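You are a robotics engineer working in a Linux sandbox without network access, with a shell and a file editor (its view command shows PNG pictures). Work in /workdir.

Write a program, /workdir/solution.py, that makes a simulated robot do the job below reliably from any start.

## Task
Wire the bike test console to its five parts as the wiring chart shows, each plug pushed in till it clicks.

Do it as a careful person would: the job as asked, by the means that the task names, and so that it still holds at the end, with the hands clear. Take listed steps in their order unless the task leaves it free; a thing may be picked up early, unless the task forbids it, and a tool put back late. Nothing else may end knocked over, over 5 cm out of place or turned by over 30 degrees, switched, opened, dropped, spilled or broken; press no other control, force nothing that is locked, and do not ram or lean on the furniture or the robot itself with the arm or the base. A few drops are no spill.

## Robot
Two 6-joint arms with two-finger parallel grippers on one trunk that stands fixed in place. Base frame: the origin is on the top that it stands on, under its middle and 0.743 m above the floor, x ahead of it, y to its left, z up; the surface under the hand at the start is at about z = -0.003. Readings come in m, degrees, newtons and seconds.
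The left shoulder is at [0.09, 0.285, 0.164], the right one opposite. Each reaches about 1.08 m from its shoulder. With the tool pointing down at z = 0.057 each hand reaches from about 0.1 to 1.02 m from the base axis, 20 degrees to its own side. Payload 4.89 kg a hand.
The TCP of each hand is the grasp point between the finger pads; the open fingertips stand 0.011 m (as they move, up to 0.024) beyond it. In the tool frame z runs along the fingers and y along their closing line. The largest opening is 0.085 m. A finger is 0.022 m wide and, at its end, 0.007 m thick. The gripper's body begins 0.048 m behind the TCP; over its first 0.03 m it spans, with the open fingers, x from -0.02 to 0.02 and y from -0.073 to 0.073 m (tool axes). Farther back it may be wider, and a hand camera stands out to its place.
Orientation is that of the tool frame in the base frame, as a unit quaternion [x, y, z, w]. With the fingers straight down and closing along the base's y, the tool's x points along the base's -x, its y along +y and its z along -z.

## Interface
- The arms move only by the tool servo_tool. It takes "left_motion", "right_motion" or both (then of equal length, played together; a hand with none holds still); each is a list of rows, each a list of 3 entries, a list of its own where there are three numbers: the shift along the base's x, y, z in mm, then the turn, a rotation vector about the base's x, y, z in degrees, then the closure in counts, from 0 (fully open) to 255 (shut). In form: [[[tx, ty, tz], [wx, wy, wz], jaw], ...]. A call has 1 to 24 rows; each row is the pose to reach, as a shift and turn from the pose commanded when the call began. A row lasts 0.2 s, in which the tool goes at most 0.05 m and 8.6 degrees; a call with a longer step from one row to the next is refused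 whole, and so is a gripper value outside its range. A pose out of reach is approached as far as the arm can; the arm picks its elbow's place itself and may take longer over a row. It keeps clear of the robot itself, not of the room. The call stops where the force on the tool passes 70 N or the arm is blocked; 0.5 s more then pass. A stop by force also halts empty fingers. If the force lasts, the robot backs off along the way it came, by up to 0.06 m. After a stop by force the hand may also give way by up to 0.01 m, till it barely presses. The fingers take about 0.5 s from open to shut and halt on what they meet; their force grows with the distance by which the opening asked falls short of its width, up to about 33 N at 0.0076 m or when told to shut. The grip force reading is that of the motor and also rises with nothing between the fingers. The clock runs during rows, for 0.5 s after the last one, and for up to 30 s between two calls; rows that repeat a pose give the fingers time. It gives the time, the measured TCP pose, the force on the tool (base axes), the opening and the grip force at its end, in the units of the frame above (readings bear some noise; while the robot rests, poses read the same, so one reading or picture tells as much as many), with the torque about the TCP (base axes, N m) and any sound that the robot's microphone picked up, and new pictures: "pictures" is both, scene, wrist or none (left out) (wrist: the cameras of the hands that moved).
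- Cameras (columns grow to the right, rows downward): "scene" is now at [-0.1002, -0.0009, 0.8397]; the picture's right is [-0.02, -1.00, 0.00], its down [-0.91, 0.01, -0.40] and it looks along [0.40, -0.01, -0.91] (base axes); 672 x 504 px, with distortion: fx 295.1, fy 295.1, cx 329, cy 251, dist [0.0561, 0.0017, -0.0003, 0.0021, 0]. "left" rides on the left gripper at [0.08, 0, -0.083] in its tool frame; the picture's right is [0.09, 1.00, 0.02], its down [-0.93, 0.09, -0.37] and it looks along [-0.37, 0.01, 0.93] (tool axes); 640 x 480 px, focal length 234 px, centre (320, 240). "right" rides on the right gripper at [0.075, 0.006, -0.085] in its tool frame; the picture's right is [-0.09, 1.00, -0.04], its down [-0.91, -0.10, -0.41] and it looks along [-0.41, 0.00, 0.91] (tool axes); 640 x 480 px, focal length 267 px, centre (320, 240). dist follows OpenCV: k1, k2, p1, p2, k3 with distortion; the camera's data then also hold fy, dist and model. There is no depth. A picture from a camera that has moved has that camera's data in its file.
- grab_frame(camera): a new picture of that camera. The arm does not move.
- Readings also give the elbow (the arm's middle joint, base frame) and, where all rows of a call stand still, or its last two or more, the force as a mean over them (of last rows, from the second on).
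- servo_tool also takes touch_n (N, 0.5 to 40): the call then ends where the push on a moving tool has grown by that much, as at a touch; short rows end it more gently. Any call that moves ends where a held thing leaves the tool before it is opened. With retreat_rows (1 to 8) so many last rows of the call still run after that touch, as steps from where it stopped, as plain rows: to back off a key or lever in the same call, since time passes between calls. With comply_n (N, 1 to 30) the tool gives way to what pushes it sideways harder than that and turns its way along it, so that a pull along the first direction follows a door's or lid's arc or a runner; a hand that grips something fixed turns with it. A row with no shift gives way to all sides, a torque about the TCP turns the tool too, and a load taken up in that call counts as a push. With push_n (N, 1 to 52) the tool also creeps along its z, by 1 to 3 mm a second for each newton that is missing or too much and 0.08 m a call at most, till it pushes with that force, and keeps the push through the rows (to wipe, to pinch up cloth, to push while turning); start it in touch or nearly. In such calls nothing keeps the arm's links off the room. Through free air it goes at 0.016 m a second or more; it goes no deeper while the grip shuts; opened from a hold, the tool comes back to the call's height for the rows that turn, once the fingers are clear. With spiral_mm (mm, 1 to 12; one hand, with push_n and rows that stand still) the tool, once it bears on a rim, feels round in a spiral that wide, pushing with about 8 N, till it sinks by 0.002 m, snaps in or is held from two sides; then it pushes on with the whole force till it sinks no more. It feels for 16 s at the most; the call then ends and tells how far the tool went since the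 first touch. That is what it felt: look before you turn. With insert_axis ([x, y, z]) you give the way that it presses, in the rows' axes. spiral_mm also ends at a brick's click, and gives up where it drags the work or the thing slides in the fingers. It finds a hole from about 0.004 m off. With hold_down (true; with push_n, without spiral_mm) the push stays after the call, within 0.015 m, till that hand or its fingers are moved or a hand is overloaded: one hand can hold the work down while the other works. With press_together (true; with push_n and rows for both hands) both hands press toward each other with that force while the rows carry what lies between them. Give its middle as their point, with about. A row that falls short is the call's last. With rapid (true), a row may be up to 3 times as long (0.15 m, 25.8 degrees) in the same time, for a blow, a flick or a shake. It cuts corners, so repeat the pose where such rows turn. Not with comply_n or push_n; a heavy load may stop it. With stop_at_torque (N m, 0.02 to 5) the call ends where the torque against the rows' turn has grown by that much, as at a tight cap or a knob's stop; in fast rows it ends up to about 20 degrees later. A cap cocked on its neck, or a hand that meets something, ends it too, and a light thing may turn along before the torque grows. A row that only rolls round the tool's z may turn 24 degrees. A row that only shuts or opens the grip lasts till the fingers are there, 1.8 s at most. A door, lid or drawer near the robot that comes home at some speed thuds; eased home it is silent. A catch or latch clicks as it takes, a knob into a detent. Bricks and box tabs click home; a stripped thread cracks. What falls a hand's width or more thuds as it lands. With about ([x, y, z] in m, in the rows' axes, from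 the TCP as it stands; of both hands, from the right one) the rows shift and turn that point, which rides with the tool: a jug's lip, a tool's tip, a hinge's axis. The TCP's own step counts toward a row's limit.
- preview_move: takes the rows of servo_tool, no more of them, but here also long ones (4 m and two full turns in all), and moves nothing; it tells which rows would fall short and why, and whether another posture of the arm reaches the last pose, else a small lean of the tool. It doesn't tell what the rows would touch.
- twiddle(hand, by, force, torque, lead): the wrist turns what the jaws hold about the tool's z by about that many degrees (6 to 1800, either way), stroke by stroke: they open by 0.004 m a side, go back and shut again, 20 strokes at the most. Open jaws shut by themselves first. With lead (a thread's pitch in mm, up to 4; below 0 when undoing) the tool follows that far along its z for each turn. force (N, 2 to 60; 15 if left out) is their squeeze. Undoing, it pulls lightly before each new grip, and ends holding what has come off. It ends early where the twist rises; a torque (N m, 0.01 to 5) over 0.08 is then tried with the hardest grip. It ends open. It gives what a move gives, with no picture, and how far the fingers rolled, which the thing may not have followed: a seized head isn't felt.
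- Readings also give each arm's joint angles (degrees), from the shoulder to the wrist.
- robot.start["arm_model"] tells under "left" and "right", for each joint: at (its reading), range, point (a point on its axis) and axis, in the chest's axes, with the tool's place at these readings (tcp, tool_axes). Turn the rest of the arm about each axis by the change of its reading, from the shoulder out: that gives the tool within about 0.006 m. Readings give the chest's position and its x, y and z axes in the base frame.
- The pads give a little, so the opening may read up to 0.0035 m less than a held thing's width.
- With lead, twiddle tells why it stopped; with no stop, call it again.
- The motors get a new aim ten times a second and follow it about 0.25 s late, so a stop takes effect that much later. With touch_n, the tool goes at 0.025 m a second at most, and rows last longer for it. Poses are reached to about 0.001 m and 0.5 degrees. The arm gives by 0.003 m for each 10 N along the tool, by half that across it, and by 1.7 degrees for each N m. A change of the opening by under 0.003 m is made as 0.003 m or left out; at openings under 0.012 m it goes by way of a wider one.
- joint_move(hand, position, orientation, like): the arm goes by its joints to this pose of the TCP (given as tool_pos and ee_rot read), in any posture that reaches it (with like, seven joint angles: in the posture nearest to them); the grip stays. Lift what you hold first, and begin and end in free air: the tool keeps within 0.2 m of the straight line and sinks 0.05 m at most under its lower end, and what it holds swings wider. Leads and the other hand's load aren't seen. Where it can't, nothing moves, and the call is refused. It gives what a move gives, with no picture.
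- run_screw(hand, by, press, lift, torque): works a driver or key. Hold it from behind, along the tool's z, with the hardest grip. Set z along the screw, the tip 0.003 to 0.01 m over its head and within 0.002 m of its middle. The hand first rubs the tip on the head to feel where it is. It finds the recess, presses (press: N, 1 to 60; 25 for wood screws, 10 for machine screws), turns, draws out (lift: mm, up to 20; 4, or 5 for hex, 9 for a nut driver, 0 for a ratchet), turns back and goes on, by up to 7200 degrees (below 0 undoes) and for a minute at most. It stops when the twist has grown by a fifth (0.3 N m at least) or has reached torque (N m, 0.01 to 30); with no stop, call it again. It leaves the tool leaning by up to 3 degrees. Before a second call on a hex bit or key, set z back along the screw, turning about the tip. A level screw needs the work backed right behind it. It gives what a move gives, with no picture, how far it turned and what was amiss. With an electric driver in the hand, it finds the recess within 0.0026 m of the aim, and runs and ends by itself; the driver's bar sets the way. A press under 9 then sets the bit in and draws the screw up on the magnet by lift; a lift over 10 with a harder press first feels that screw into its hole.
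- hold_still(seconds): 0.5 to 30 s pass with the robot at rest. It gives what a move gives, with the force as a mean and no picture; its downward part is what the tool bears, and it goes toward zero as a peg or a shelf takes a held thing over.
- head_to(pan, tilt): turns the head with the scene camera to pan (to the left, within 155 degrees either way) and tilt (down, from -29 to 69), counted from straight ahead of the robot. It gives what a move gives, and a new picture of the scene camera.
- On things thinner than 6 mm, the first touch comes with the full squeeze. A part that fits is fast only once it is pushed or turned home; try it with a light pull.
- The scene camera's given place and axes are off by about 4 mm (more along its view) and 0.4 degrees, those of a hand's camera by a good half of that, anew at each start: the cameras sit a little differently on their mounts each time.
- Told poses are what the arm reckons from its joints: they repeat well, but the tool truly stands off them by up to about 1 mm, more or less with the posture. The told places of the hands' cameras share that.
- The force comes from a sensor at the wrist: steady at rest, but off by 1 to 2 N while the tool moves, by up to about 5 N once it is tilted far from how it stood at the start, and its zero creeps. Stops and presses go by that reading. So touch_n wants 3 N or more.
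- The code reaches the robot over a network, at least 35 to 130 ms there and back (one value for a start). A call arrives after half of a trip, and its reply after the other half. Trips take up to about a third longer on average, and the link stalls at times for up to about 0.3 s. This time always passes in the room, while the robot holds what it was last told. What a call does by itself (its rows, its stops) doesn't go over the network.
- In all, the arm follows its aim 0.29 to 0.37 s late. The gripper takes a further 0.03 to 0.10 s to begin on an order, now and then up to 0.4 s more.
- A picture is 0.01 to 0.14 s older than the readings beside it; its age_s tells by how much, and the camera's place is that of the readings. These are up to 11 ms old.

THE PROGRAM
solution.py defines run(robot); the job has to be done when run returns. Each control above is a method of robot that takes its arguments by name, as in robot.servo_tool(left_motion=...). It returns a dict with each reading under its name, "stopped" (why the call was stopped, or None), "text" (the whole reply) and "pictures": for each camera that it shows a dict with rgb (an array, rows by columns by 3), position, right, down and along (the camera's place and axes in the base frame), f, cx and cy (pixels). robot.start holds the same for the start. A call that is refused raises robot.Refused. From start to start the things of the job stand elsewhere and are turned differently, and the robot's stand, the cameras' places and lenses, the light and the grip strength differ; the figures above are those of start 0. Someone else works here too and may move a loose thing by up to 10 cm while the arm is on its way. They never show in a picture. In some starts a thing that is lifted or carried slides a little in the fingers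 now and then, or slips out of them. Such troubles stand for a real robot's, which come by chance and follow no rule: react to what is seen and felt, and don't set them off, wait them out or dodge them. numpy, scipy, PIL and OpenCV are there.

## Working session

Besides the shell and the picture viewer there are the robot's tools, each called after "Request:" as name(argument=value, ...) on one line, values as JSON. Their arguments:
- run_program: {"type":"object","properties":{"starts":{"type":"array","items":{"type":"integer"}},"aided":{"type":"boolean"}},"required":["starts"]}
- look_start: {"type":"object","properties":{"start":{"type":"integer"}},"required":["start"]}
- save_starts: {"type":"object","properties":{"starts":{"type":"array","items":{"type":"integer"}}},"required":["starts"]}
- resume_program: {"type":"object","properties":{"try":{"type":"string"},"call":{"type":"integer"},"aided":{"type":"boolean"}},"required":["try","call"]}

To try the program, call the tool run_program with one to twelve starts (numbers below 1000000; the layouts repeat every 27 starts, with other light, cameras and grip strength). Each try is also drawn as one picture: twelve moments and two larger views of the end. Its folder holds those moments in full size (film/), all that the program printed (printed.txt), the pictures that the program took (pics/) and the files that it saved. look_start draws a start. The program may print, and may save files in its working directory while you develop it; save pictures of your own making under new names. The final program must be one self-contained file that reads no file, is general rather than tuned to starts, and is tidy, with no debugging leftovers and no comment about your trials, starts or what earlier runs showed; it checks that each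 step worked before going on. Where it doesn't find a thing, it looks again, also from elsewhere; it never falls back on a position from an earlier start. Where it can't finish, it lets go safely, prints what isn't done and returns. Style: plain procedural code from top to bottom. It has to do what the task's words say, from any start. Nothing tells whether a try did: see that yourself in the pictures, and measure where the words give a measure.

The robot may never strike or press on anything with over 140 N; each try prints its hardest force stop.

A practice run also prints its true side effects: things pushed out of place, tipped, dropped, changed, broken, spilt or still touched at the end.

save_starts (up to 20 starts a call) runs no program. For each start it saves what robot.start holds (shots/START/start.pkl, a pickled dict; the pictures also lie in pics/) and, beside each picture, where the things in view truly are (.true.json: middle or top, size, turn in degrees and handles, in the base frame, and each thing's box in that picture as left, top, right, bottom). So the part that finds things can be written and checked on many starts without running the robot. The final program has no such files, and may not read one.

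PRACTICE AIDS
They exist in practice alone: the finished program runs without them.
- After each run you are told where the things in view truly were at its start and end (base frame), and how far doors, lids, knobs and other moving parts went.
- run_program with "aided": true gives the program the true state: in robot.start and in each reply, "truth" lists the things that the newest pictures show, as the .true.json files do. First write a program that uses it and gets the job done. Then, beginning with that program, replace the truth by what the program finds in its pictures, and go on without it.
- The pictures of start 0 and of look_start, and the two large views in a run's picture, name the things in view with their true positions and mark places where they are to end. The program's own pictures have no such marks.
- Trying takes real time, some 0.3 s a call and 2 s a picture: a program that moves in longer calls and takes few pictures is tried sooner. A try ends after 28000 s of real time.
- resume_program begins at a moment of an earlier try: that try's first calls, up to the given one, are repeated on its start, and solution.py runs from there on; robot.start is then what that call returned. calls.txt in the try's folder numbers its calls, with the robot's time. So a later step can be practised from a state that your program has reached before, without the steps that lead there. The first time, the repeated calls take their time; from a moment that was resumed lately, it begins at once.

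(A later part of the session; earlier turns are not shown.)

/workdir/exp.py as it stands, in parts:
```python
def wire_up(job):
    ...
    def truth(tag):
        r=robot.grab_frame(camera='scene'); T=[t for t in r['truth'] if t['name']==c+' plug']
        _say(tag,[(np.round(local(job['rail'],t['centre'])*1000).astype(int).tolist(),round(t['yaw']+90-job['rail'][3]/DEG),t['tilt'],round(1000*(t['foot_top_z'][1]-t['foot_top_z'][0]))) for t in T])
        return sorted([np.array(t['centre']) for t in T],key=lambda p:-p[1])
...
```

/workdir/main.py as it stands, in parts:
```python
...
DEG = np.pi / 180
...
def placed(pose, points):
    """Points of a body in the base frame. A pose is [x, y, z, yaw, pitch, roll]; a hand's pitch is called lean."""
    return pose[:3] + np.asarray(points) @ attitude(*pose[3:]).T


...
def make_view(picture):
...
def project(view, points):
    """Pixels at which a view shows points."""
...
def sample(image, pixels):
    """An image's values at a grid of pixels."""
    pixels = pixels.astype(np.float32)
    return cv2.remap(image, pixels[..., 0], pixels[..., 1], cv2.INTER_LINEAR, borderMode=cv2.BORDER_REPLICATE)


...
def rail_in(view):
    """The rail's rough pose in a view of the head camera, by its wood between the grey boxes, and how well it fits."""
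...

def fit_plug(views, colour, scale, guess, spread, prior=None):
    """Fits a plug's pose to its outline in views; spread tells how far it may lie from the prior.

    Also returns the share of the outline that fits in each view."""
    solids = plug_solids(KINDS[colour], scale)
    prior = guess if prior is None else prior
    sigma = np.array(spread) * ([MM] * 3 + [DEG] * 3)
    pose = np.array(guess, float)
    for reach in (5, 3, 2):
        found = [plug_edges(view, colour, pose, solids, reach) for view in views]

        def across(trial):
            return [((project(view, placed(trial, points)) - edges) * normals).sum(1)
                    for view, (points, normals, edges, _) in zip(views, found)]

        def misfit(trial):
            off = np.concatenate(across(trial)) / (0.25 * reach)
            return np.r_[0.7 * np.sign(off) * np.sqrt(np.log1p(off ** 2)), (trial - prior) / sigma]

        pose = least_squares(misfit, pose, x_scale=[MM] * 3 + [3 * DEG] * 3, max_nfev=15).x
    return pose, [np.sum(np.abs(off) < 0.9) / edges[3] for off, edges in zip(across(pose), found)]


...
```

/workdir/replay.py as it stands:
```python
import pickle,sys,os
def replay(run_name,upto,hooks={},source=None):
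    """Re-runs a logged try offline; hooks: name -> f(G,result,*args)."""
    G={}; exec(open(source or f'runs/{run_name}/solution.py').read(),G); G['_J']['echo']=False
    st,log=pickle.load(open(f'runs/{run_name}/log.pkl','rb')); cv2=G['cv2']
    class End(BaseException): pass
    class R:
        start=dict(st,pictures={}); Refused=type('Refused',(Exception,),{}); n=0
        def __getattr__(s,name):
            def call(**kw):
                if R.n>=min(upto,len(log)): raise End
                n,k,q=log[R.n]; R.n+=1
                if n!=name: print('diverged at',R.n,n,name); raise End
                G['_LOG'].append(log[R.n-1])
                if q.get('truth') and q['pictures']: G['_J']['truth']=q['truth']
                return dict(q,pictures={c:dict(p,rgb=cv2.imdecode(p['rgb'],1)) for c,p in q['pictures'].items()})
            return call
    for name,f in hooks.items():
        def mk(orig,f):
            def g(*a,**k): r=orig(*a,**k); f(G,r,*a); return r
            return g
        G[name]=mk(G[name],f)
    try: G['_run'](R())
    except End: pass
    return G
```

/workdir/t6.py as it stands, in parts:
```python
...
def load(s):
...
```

View /workdir/view/a.png

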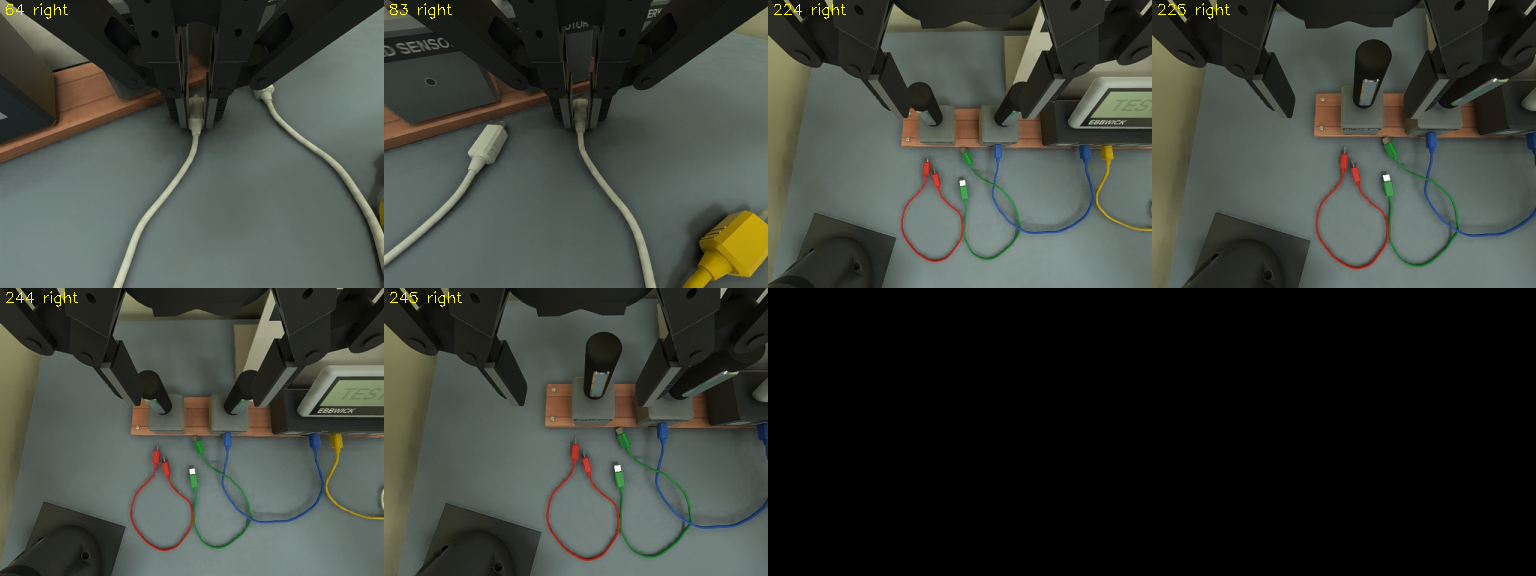

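View /workdir/view/b.png

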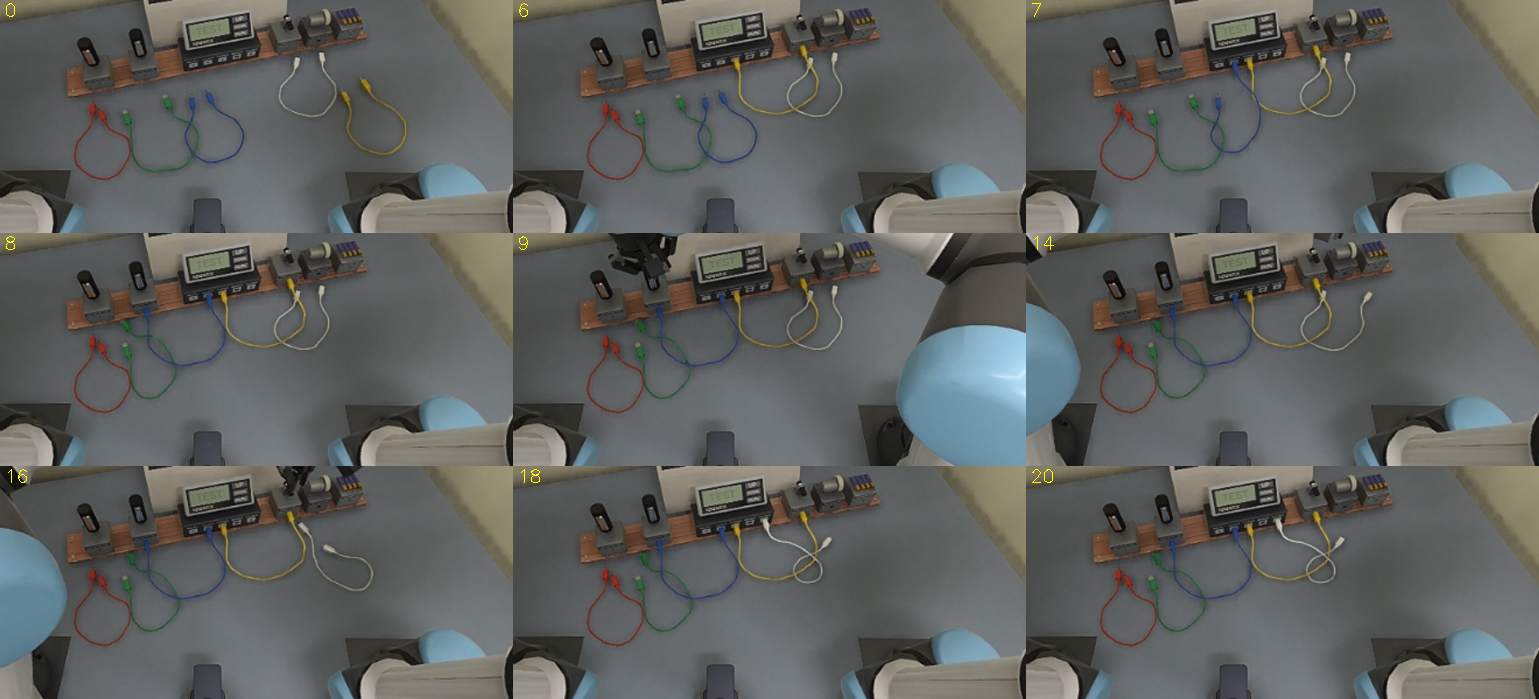

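```bash
cd /workdir && cat > calls.py <<'E'
import pickle,sys,re
st,log=pickle.load(open(f'/workdir/runs/{sys.argv[1]}/log.pkl','rb'))
for a in sys.argv[2:]:
  a=[int(x) for x in a.split('-')]
  for i in range(a[0],a[-1]+1):
    n,k,q=log[i-1]
    if n!='servo_tool': continue
    h='left' if 'left_motion' in k else 'right'; m=k[h+'_motion']
    ex=[l[:170] for l in q['text'].split('\n') if not re.match(r'(left|right)_|chest|head|clock|.*joints allow|picture',l)]
    print(i,h[0],len(m),[round(x,1) for x in m[-1][0]],q[h+'_tool_pos'],q[h+'_contact_force'],q[h+'_moment'],round(q[h+'_finger_gap']*1000,1),*ex[:2])
E
python3 calls.py 012_start4 227-230 240 247-250 260 388-396; grep -E "^\[(3[6-9][0-9]|8[2-4][0-9]) " runs/012_start4/trace.txt | cut -c1-150; python3 - <<'E'
import pickle
st,log=pickle.load(open('/workdir/runs/012_start4/log.pkl','rb'))
for i in (239,259): print(log[i][2]['right_elbow'],log[i][2]['right_joint angles'])
m=st['arm_model']['right']; print({k:m[k] for k in ('at','point','axis','tcp')})
E
```

```text
227 r 8 [-3.4, -82.6, -101.5] [0.3515, 0.2187, 0.0891] [-0.4, 1.5, -1.0] [-0.23, -0.06, 0.01] 30.0
228 r 4 [0.0, 0.0, -33.0] [0.3511, 0.2191, 0.0561] [-0.3, 0.4, -0.4] [-0.07, -0.03, 0.03] 24.0
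229 r 8 [0.0, 0.0, -22.0] [0.3512, 0.2189, 0.0338] [-0.2, 1.2, -0.8] [-0.19, -0.02, 0.01] 24.0
230 r 1 [0.0, 0.0, 0.0] [0.351, 0.2215, 0.0415] [-2.2, 3.7, 15.4] [-0.16, -0.09, 0.01] 0.0
240 r 23 [335.9, -796.3, -137.6] [0.6579, -0.6192, 0.167] [-0.3, -0.5, -0.1] [0.07, -0.04, 0.0] 85.2 the right forearm leant on something, up to 131 N hardest press of base, trunk or arm so far: 73 N
247 r 7 [-16.8, -91.8, -102.1] [0.3428, 0.2089, 0.0878] [-0.2, 1.6, -0.8] [-0.23, -0.02, 0.01] 29.3 hardest press of base, trunk or arm so far: 73 N stops so far: 1
248 r 3 [0.0, 0.0, -33.0] [0.3431, 0.2093, 0.0543] [-0.4, 1.8, -0.2] [-0.25, -0.04, 0.0] 23.2 hardest press of base, trunk or arm so far: 73 N stops so far: 1
249 r 8 [0.0, 0.0, -22.0] [0.3432, 0.2096, 0.0329] [-0.3, 1.4, -0.2] [-0.21, -0.04, 0.01] 23.2 hardest press of base, trunk or arm so far: 73 N stops so far: 1
250 r 1 [0.0, 0.0, 0.0] [0.3425, 0.2105, 0.0352] [-1.4, 1.8, 0.2] [-0.22, -0.13, 0.01] 0.0 hardest press of base, trunk or arm so far: 73 N stops so far: 1
260 r 23 [305.4, -798.4, -137.7] [0.6247, -0.6346, 0.1659] [-0.8, -0.6, -0.3] [0.07, -0.1, 0.0] 85.2 the right forearm leant on something, up to 122 N hardest press of base, trunk or arm so far: 75 N
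388 l 3 [6.3, 1.5, 0.0] [0.5098, -0.3978, 0.0589] [-1.6, -0.7, 1.0] [0.05, 0.22, -0.11] 13.2 hardest press of base, trunk or arm so far: 75 N stops so far: 2
389 l 2 [2.4, 0.6, 0.1] [0.5107, -0.3981, 0.0595] [-6.8, 0.7, 2.5] [0.13, 0.31, -0.08] 13.2 hardest press of base, trunk or arm so far: 75 N stops so far: 2
390 l 2 [2.3, 1.1, 0.4] [0.5124, -0.397, 0.0608] [-8.9, -1.2, 2.9] [0.06, 0.28, -0.15] 13.2 hardest press of base, trunk or arm so far: 75 N stops so far: 2
391 l 2 [2.4, 0.8, 0.5] [0.5127, -0.3969, 0.0609] [-11.0, -3.0, 1.1] [0.03, 0.4, -0.21] 13.2 hardest press of base, trunk or arm so far: 75 N stops so far: 2
392 l 2 [2.4, 0.6, 0.2] [0.5135, -0.3967, 0.0607] [-15.9, -1.3, 1.6] [0.01, 0.5, -0.21] 13.2 hardest press of base, trunk or arm so far: 75 N stops so far: 2
393 l 2 [2.3, 1.1, 0.3] [0.514, -0.3966, 0.0607] [-19.7, -3.0, 1.5] [0.0, 0.55, -0.24] 13.2 hardest press of base, trunk or arm so far: 75 N stops so far: 2
394 l 2 [2.3, 1.0, 0.2] [0.5144, -0.3967, 0.0609] [-24.4, -5.7, 1.6] [-0.03, 0.63, -0.35] 13.2 hardest press of base, trunk or arm so far: 75 N stops so far: 2
395 l 2 [2.4, 0.7, 0.3] [0.5145, -0.3966, 0.061] [-28.5, -7.2, 1.7] [-0.07, 0.7, -0.34] 13.2 hardest press of base, trunk or arm so far: 75 N stops so far: 2
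396 l 2 [2.4, 0.6, 0.3] [0.5146, -0.3966, 0.0612] [-32.9, -6.0, 0.7] [-0.06, 0.82, -0.36] 13.2 hardest press of base, trunk or arm so far: 75 N stops so far: 2
[363 t523] NEXT white [-76, -326, -51] -> 9 left  0.0
[364 t529]   look [('w', -70, -329, -51, 1.0)]
[379 t536]     hover [3.9 7.6 3.1] [1.0, 1.0, 0.8] err [ 1.6 -0.3 -1.5] tilt 90
[382 t541]     take True lean 16 step 0 w/gap/tips [13.1 24.8  1.0] read 13.2
[386 t549]     held True [ 0.5  0.3 -1.5] -> [ 1.4  0.0 -7.1] 0.38  err [ 1.3 -1.4 -2.2] tilt 83 hole [ 0.5 -0.7]
[823 t1121] NEXT green [-176, -76, 106] -> 3 left  0.0
[824 t1126]   look [('g', -170, -81, 104, 1.0)]
[834 t1135]     hover [ 7.7 -5.8 -2.0] [1.0, 0.97, 0.41] err [ 0.2  0.3 -2.0] tilt 86
[837 t1140]     take True lean 0 step 0 w/gap/tips [16.0 22.2  2.3] read 20.4
[840 t1149]   SHIFT False  to [-162, -92, 103]
[845 t1153] NEXT green [-176, -76, 106] -> 3 right  0.0
[846 t1158]   look [('g', -171, -81, 104, 0.98)]
[0.238, -0.5029, 0.5411] [-27.0, 27.6, 0.0, 80.4, 97.2, 99.6, -40.7]
[0.216, -0.4991, 0.552] [-29.3, 24.2, 0.0, 85.6, 99.2, 100.6, -42.7]
{'at': [-19.83, -11.89, 0.0, 105.81, 94.02, 89.98, -19.93], 'point': [[0.06, -0.42, 0.0], [0.1068, -0.2902, 0.0], [0.1068, -0.2902, 0.0], [-0.02, -0.3837, 0.4159], [0.3479, -0.5164, 0.3891], [0.391, -0.3969, 0.3891], [0.4852, -0.4308, 0.2893]], 'axis': [[0.0, 0.0, 1.0], [0.3392, 0.9407, 0.0], [0.0, 0.0, 0.0], [0.3392, 0.9407, 0.0], [-0.3392, -0.9407, 0.0], [-0.9407, 0.3392, -0.0017], [0.0017, -0.0002, -1.0]], 'tcp': [0.4855, -0.4309, 0.1472]}
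```

```bash
cd /workdir && cat > fk.py <<'E'
import pickle,sys,re,numpy as np
from scipy.spatial.transform import Rotation
np.set_printoptions(precision=3,suppress=True,linewidth=200)
def fk(m,q):
    R=np.eye(3); t=np.zeros(3); P=[]
    for a0,a,p,ax in zip(m['at'],q,m['point'],m['axis']):
        p=np.array(p); P.append(R@p+t); r=Rotation.from_rotvec(np.array(ax)*np.radians(a-a0)).as_matrix(); t=t+R@(p-r@p); R=R@r
    return np.array(P+[R@m['tcp']+t])+[0,0,0.164]
if __name__=='__main__':
  for run in sys.argv[1:]:
    st,log=pickle.load(open(f'/workdir/runs/{run}/log.pkl','rb'))
    r=np.array(re.findall(r'sockets \w+ True \[(.*?)\]',open(f'/workdir/runs/{run}/trace.txt').read())[-1].split(),float)
    A=Rotation.from_euler('z',r[3],degrees=True).as_matrix(); rows=[]
    for i,(n,k,q) in enumerate(log):
        if n=='servo_tool':
            h='left' if 'left_motion' in k else 'right'; P=(fk(st['arm_model'][h],q[h+'_joint angles'])-r[:3]/1000)@A; rows.append((i+1,h,P))
    for f,name in ((lambda P:P[3:,1].max(),'left'),(lambda P:-P[3:,1].min(),'right'),(lambda P:P[3:,0].max(),'back')):
        for i,h,P in sorted(rows,key=lambda x:-f(x[2]))[:2]: print(run,name,i,h,P[3],P[4],P[5],P[7])
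E
python3 fk.py 012_start4 012_start1; cat > t19.py <<'E'
import pickle
exec(open('main.py').read())
ims=[]
for s in range(14):
    st=pickle.load(open(f'shots/{s}/start.pkl','rb')); v=make_view(st['pictures']['scene']); r,sc=rail_in(v)
    a,b=np.meshgrid(np.arange(0.45,-0.65,-0.005),np.arange(0.95,-0.95,-0.005),indexing='ij')
    im=sample(v['rgb'],project(v,placed(r,np.stack([a,b,0*a],-1)))).astype(np.uint8)
    for l in (0.7,-0.7): im[::3,int((0.95-l)/0.005)]=(255,0,0)
    cv2.putText(im,f'{s}',(4,14),0,0.5,(255,255,0),1); ims.append(im[...,::-1])
ims+=[ims[0]*0]*2
cv2.imwrite('view/a.png',np.vstack([np.hstack(ims[i:i+4]) for i in range(0,16,4)]))
E
python3 t19.py
```

```text
012_start4 left 784 left [-0.488  0.604  0.525] [-0.137  0.482  0.4  ] [-0.178  0.362  0.4  ] [-0.024  0.329  0.191]
012_start4 left 732 left [-0.447  0.602  0.547] [-0.159  0.481  0.311] [-0.208  0.364  0.311] [-0.085  0.334  0.082]
012_start4 right 240 right [-0.317 -0.403  0.542] [-0.035 -0.646  0.421] [ 0.048 -0.549  0.421] [ 0.062 -0.615  0.167]
012_start4 right 260 right [-0.339 -0.393  0.553] [-0.069 -0.645  0.42 ] [ 0.017 -0.552  0.42 ] [ 0.027 -0.622  0.168]
012_start4 back 1170 left [-0.125  0.356  0.52 ] [0.131 0.061 0.481] [ 0.035 -0.022  0.481] [ 0.036 -0.098  0.23 ]
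012_start4 back 644 left [-0.084  0.229  0.391] [ 0.126 -0.098  0.438] [ 0.019 -0.167  0.438] [ 0.008 -0.25   0.19 ]
012_start1 left 8 left [-0.39   0.542  0.58 ] [-0.095  0.39   0.372] [-0.153  0.277  0.372] [-0.065  0.23   0.13 ]
012_start1 left 966 left [-0.35   0.532  0.589] [-0.123  0.372  0.866] [-0.196  0.268  0.866] [-0.115  0.209  0.624]
012_start1 right 280 right [-0.502 -0.295  0.594] [-0.292 -0.482  0.321] [-0.208 -0.387  0.321] [-0.118 -0.467  0.088]
012_start1 right 514 right [-0.417 -0.34   0.588] [-0.079 -0.48   0.448] [-0.031 -0.363  0.448] [-0.003 -0.4    0.19 ]
012_start1 back 793 left [-0.145  0.34   0.536] [0.127 0.063 0.481] [ 0.036 -0.026  0.481] [ 0.042 -0.097  0.229]
012_start1 back 1107 left [-0.146  0.341  0.537] [0.126 0.064 0.481] [ 0.036 -0.025  0.481] [ 0.042 -0.096  0.229]
```

View /workdir/view/a.png

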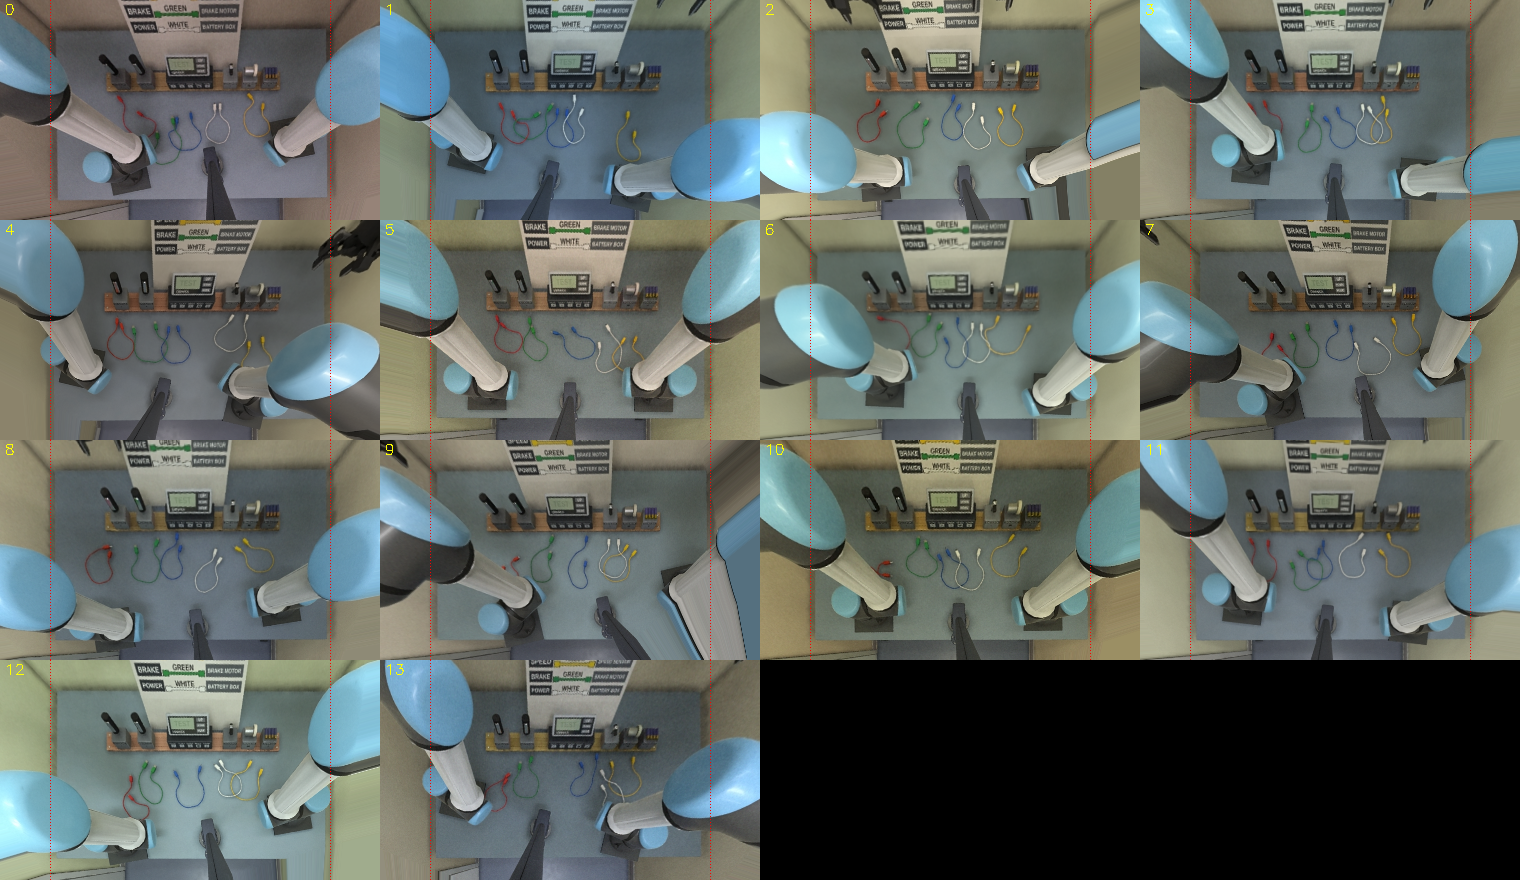

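```bash
cd /workdir && grep -E "^\[(79[0-9]|81[0-9]|8[5-9][0-9]|9[0-3][0-9]) " runs/012_start4/trace.txt | grep -E "take|TIP|PLUG|hover" | cut -c1-120; cat > t20.py <<'E'
from replay import *
import numpy as np
V=[];H=[]
small=lambda v:dict(v,rgb=v['rgb'].astype(np.uint8))
def fp(G,r,views,colour,scale,guess,spread,*a):
    n=len(G['_LOG'])
    if len(views)==3: V.append((run,n,[small(v) for v in views],colour,scale,r[0],min([t for t in G['_J']['truth'] if t['name']==colour+' plug'],key=lambda t:np.linalg.norm(r[0][:3]-t['centre']))))
    if len(a)==1 and (not H or H[-1][1]!=n): H.append((run,n,small(views[0]),colour,scale,r))
for run,upto in (('012_start4',950),('012_start1',450)): replay(run,upto,{'fit_plug':fp})
pickle.dump((V,H),open('view/fits12.pkl','wb')); print(len(V),len(H))
E
python3 t20.py >/dev/null; cat > t21.py <<'E'
import pickle
exec(open('main.py').read())
np.set_printoptions(precision=2,suppress=True,linewidth=200)
V,H=pickle.load(open('view/fits12.pkl','rb')); ims=[]
def crop(v,p,k=4):
    c=project(v,p).astype(int)-[20,30]; im=cv2.resize(v['rgb'][c[1]:c[1]+60,c[0]:c[0]+40].astype(np.float32),None,fx=k,fy=k,interpolation=cv2.INTER_CUBIC); return (255*(im.clip(0,255)/255)**0.7).astype(np.uint8)[::-1,::-1,::-1].copy()
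for run,n,views,colour,scale,pose,t in V:
    if colour!='green' : continue
    views=[dict(v,rgb=v['rgb'].astype(np.float32)) for v in views]
    R=[fit_plug(views,colour,scale,np.r_[pose[:5],r*DEG],(5,5,2,8,6,25)) for r in (0,35,-35,90)]
    print(run[-2:],n,t['foot_top_z'],[(round(p[5]/DEG),round(float(sum(s)),2)) for p,s in R])
    if run[-1]=='4' and len(ims)<10: ims.append(crop(views[2],pose[:3])); cv2.putText(ims[-1],str(n),(2,14),0,0.5,(0,255,255),1)
W=[crop(v,np.zeros(3)) for run,n,v,colour,scale,r in H if colour=='white'][::2][:10]
ims+=[ims[0]*0]*(10-len(ims)); W+=[W[0]*0]*(10-len(W))
cv2.imwrite('view/a.png',np.vstack([np.hstack(ims),np.hstack(W)]))
E
python3 t21.py
```

```text
[795 t1073]     hover [ 8.4 -7.9  6.5] [1.0, 1.0, 0.75] err [ 0.0  0.5 -0.6] tilt 86
[798 t1078]     take True lean 0 step 0 w/gap/tips [16.0 27.6  2.4] read 19.6
[812 t1103]     hover [ 8.0 -7.8  5.5] [0.99, 0.89, 0.59] err [-0.3  0.4 -1.0] tilt 86
[815 t1108]     take True lean 0 step 0 w/gap/tips [16.0 27.7  1.4] read 18.7
[851 t1166]     hover [ 8.3 -8.5  5.8] [0.99, 0.94, 0.62] err [ 0.4  0.5 -0.8] tilt 86
[854 t1171]     take True lean -1 step 0 w/gap/tips [16.0 27.6  1.7] read 19.2
[869 t1198]     hover [ 8.0 -7.7  5.4] [0.99, 0.91, 0.59] err [-0.0  1.2 -1.0] tilt 86
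[872 t1203]     take True lean 0 step 0 w/gap/tips [16.0 27.7  2.0] read 19.2
[878 t1223]     hover [41.8 -2.5 -0.6] [1.0, 1.0] err [-0.9 -0.4  3.4] tilt 92
[881 t1228]     take True lean 6 step 0 w/gap/tips [16.0 25.0 33.3] read 16.1
[904 t1280]   PLUG True
[925 t1326]     hover [ 8.3 -8.3  6.2] [1.0, 0.96, 0.64] err [ 0.6  1.0 -0.7] tilt 86
[928 t1331]     take True lean 0 step 0 w/gap/tips [16.0 27.7  1.8] read 16.3
t4 227 [-0.002, 0.02] [(16, 2.87), (18, 2.88), (-43, 2.97), (132, 3.0)]
t4 247 [-0.002, 0.02] [(13, 2.83), (16, 2.83), (-45, 2.98), (131, 2.99)]
t4 690 [-0.001, 0.012] [(2, 3.0), (65, 2.81), (-48, 2.51), (108, 2.28)]
t4 795 [-0.002, 0.018] [(7, 2.73), (54, 2.57), (-14, 2.77), (110, 2.08)]
t4 812 [-0.002, 0.018] [(6, 2.49), (55, 2.5), (-15, 2.74), (109, 2.05)]
t4 834 [-0.002, 0.018] [(-2, 2.41), (58, 2.48), (-12, 2.47), (59, 2.41)]
t4 851 [-0.002, 0.018] [(6, 2.54), (54, 2.58), (-13, 2.76), (110, 2.09)]
t4 869 [-0.002, 0.018] [(6, 2.57), (56, 2.5), (-13, 2.7), (109, 2.11)]
t4 925 [-0.002, 0.018] [(7, 2.64), (54, 2.58), (-15, 2.86), (110, 2.08)]
t1 268 [-0.006, 0.008] [(3, 3.0), (64, 2.78), (-2, 3.0), (66, 2.73)]
t1 411 [-0.007, 0.009] [(-1, 2.4), (-1, 2.4), (-65, 2.37), (109, 2.37)]
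t1 429 [-0.006, 0.008] [(1, 3.0), (62, 2.79), (-4, 2.98), (109, 2.19)]
```

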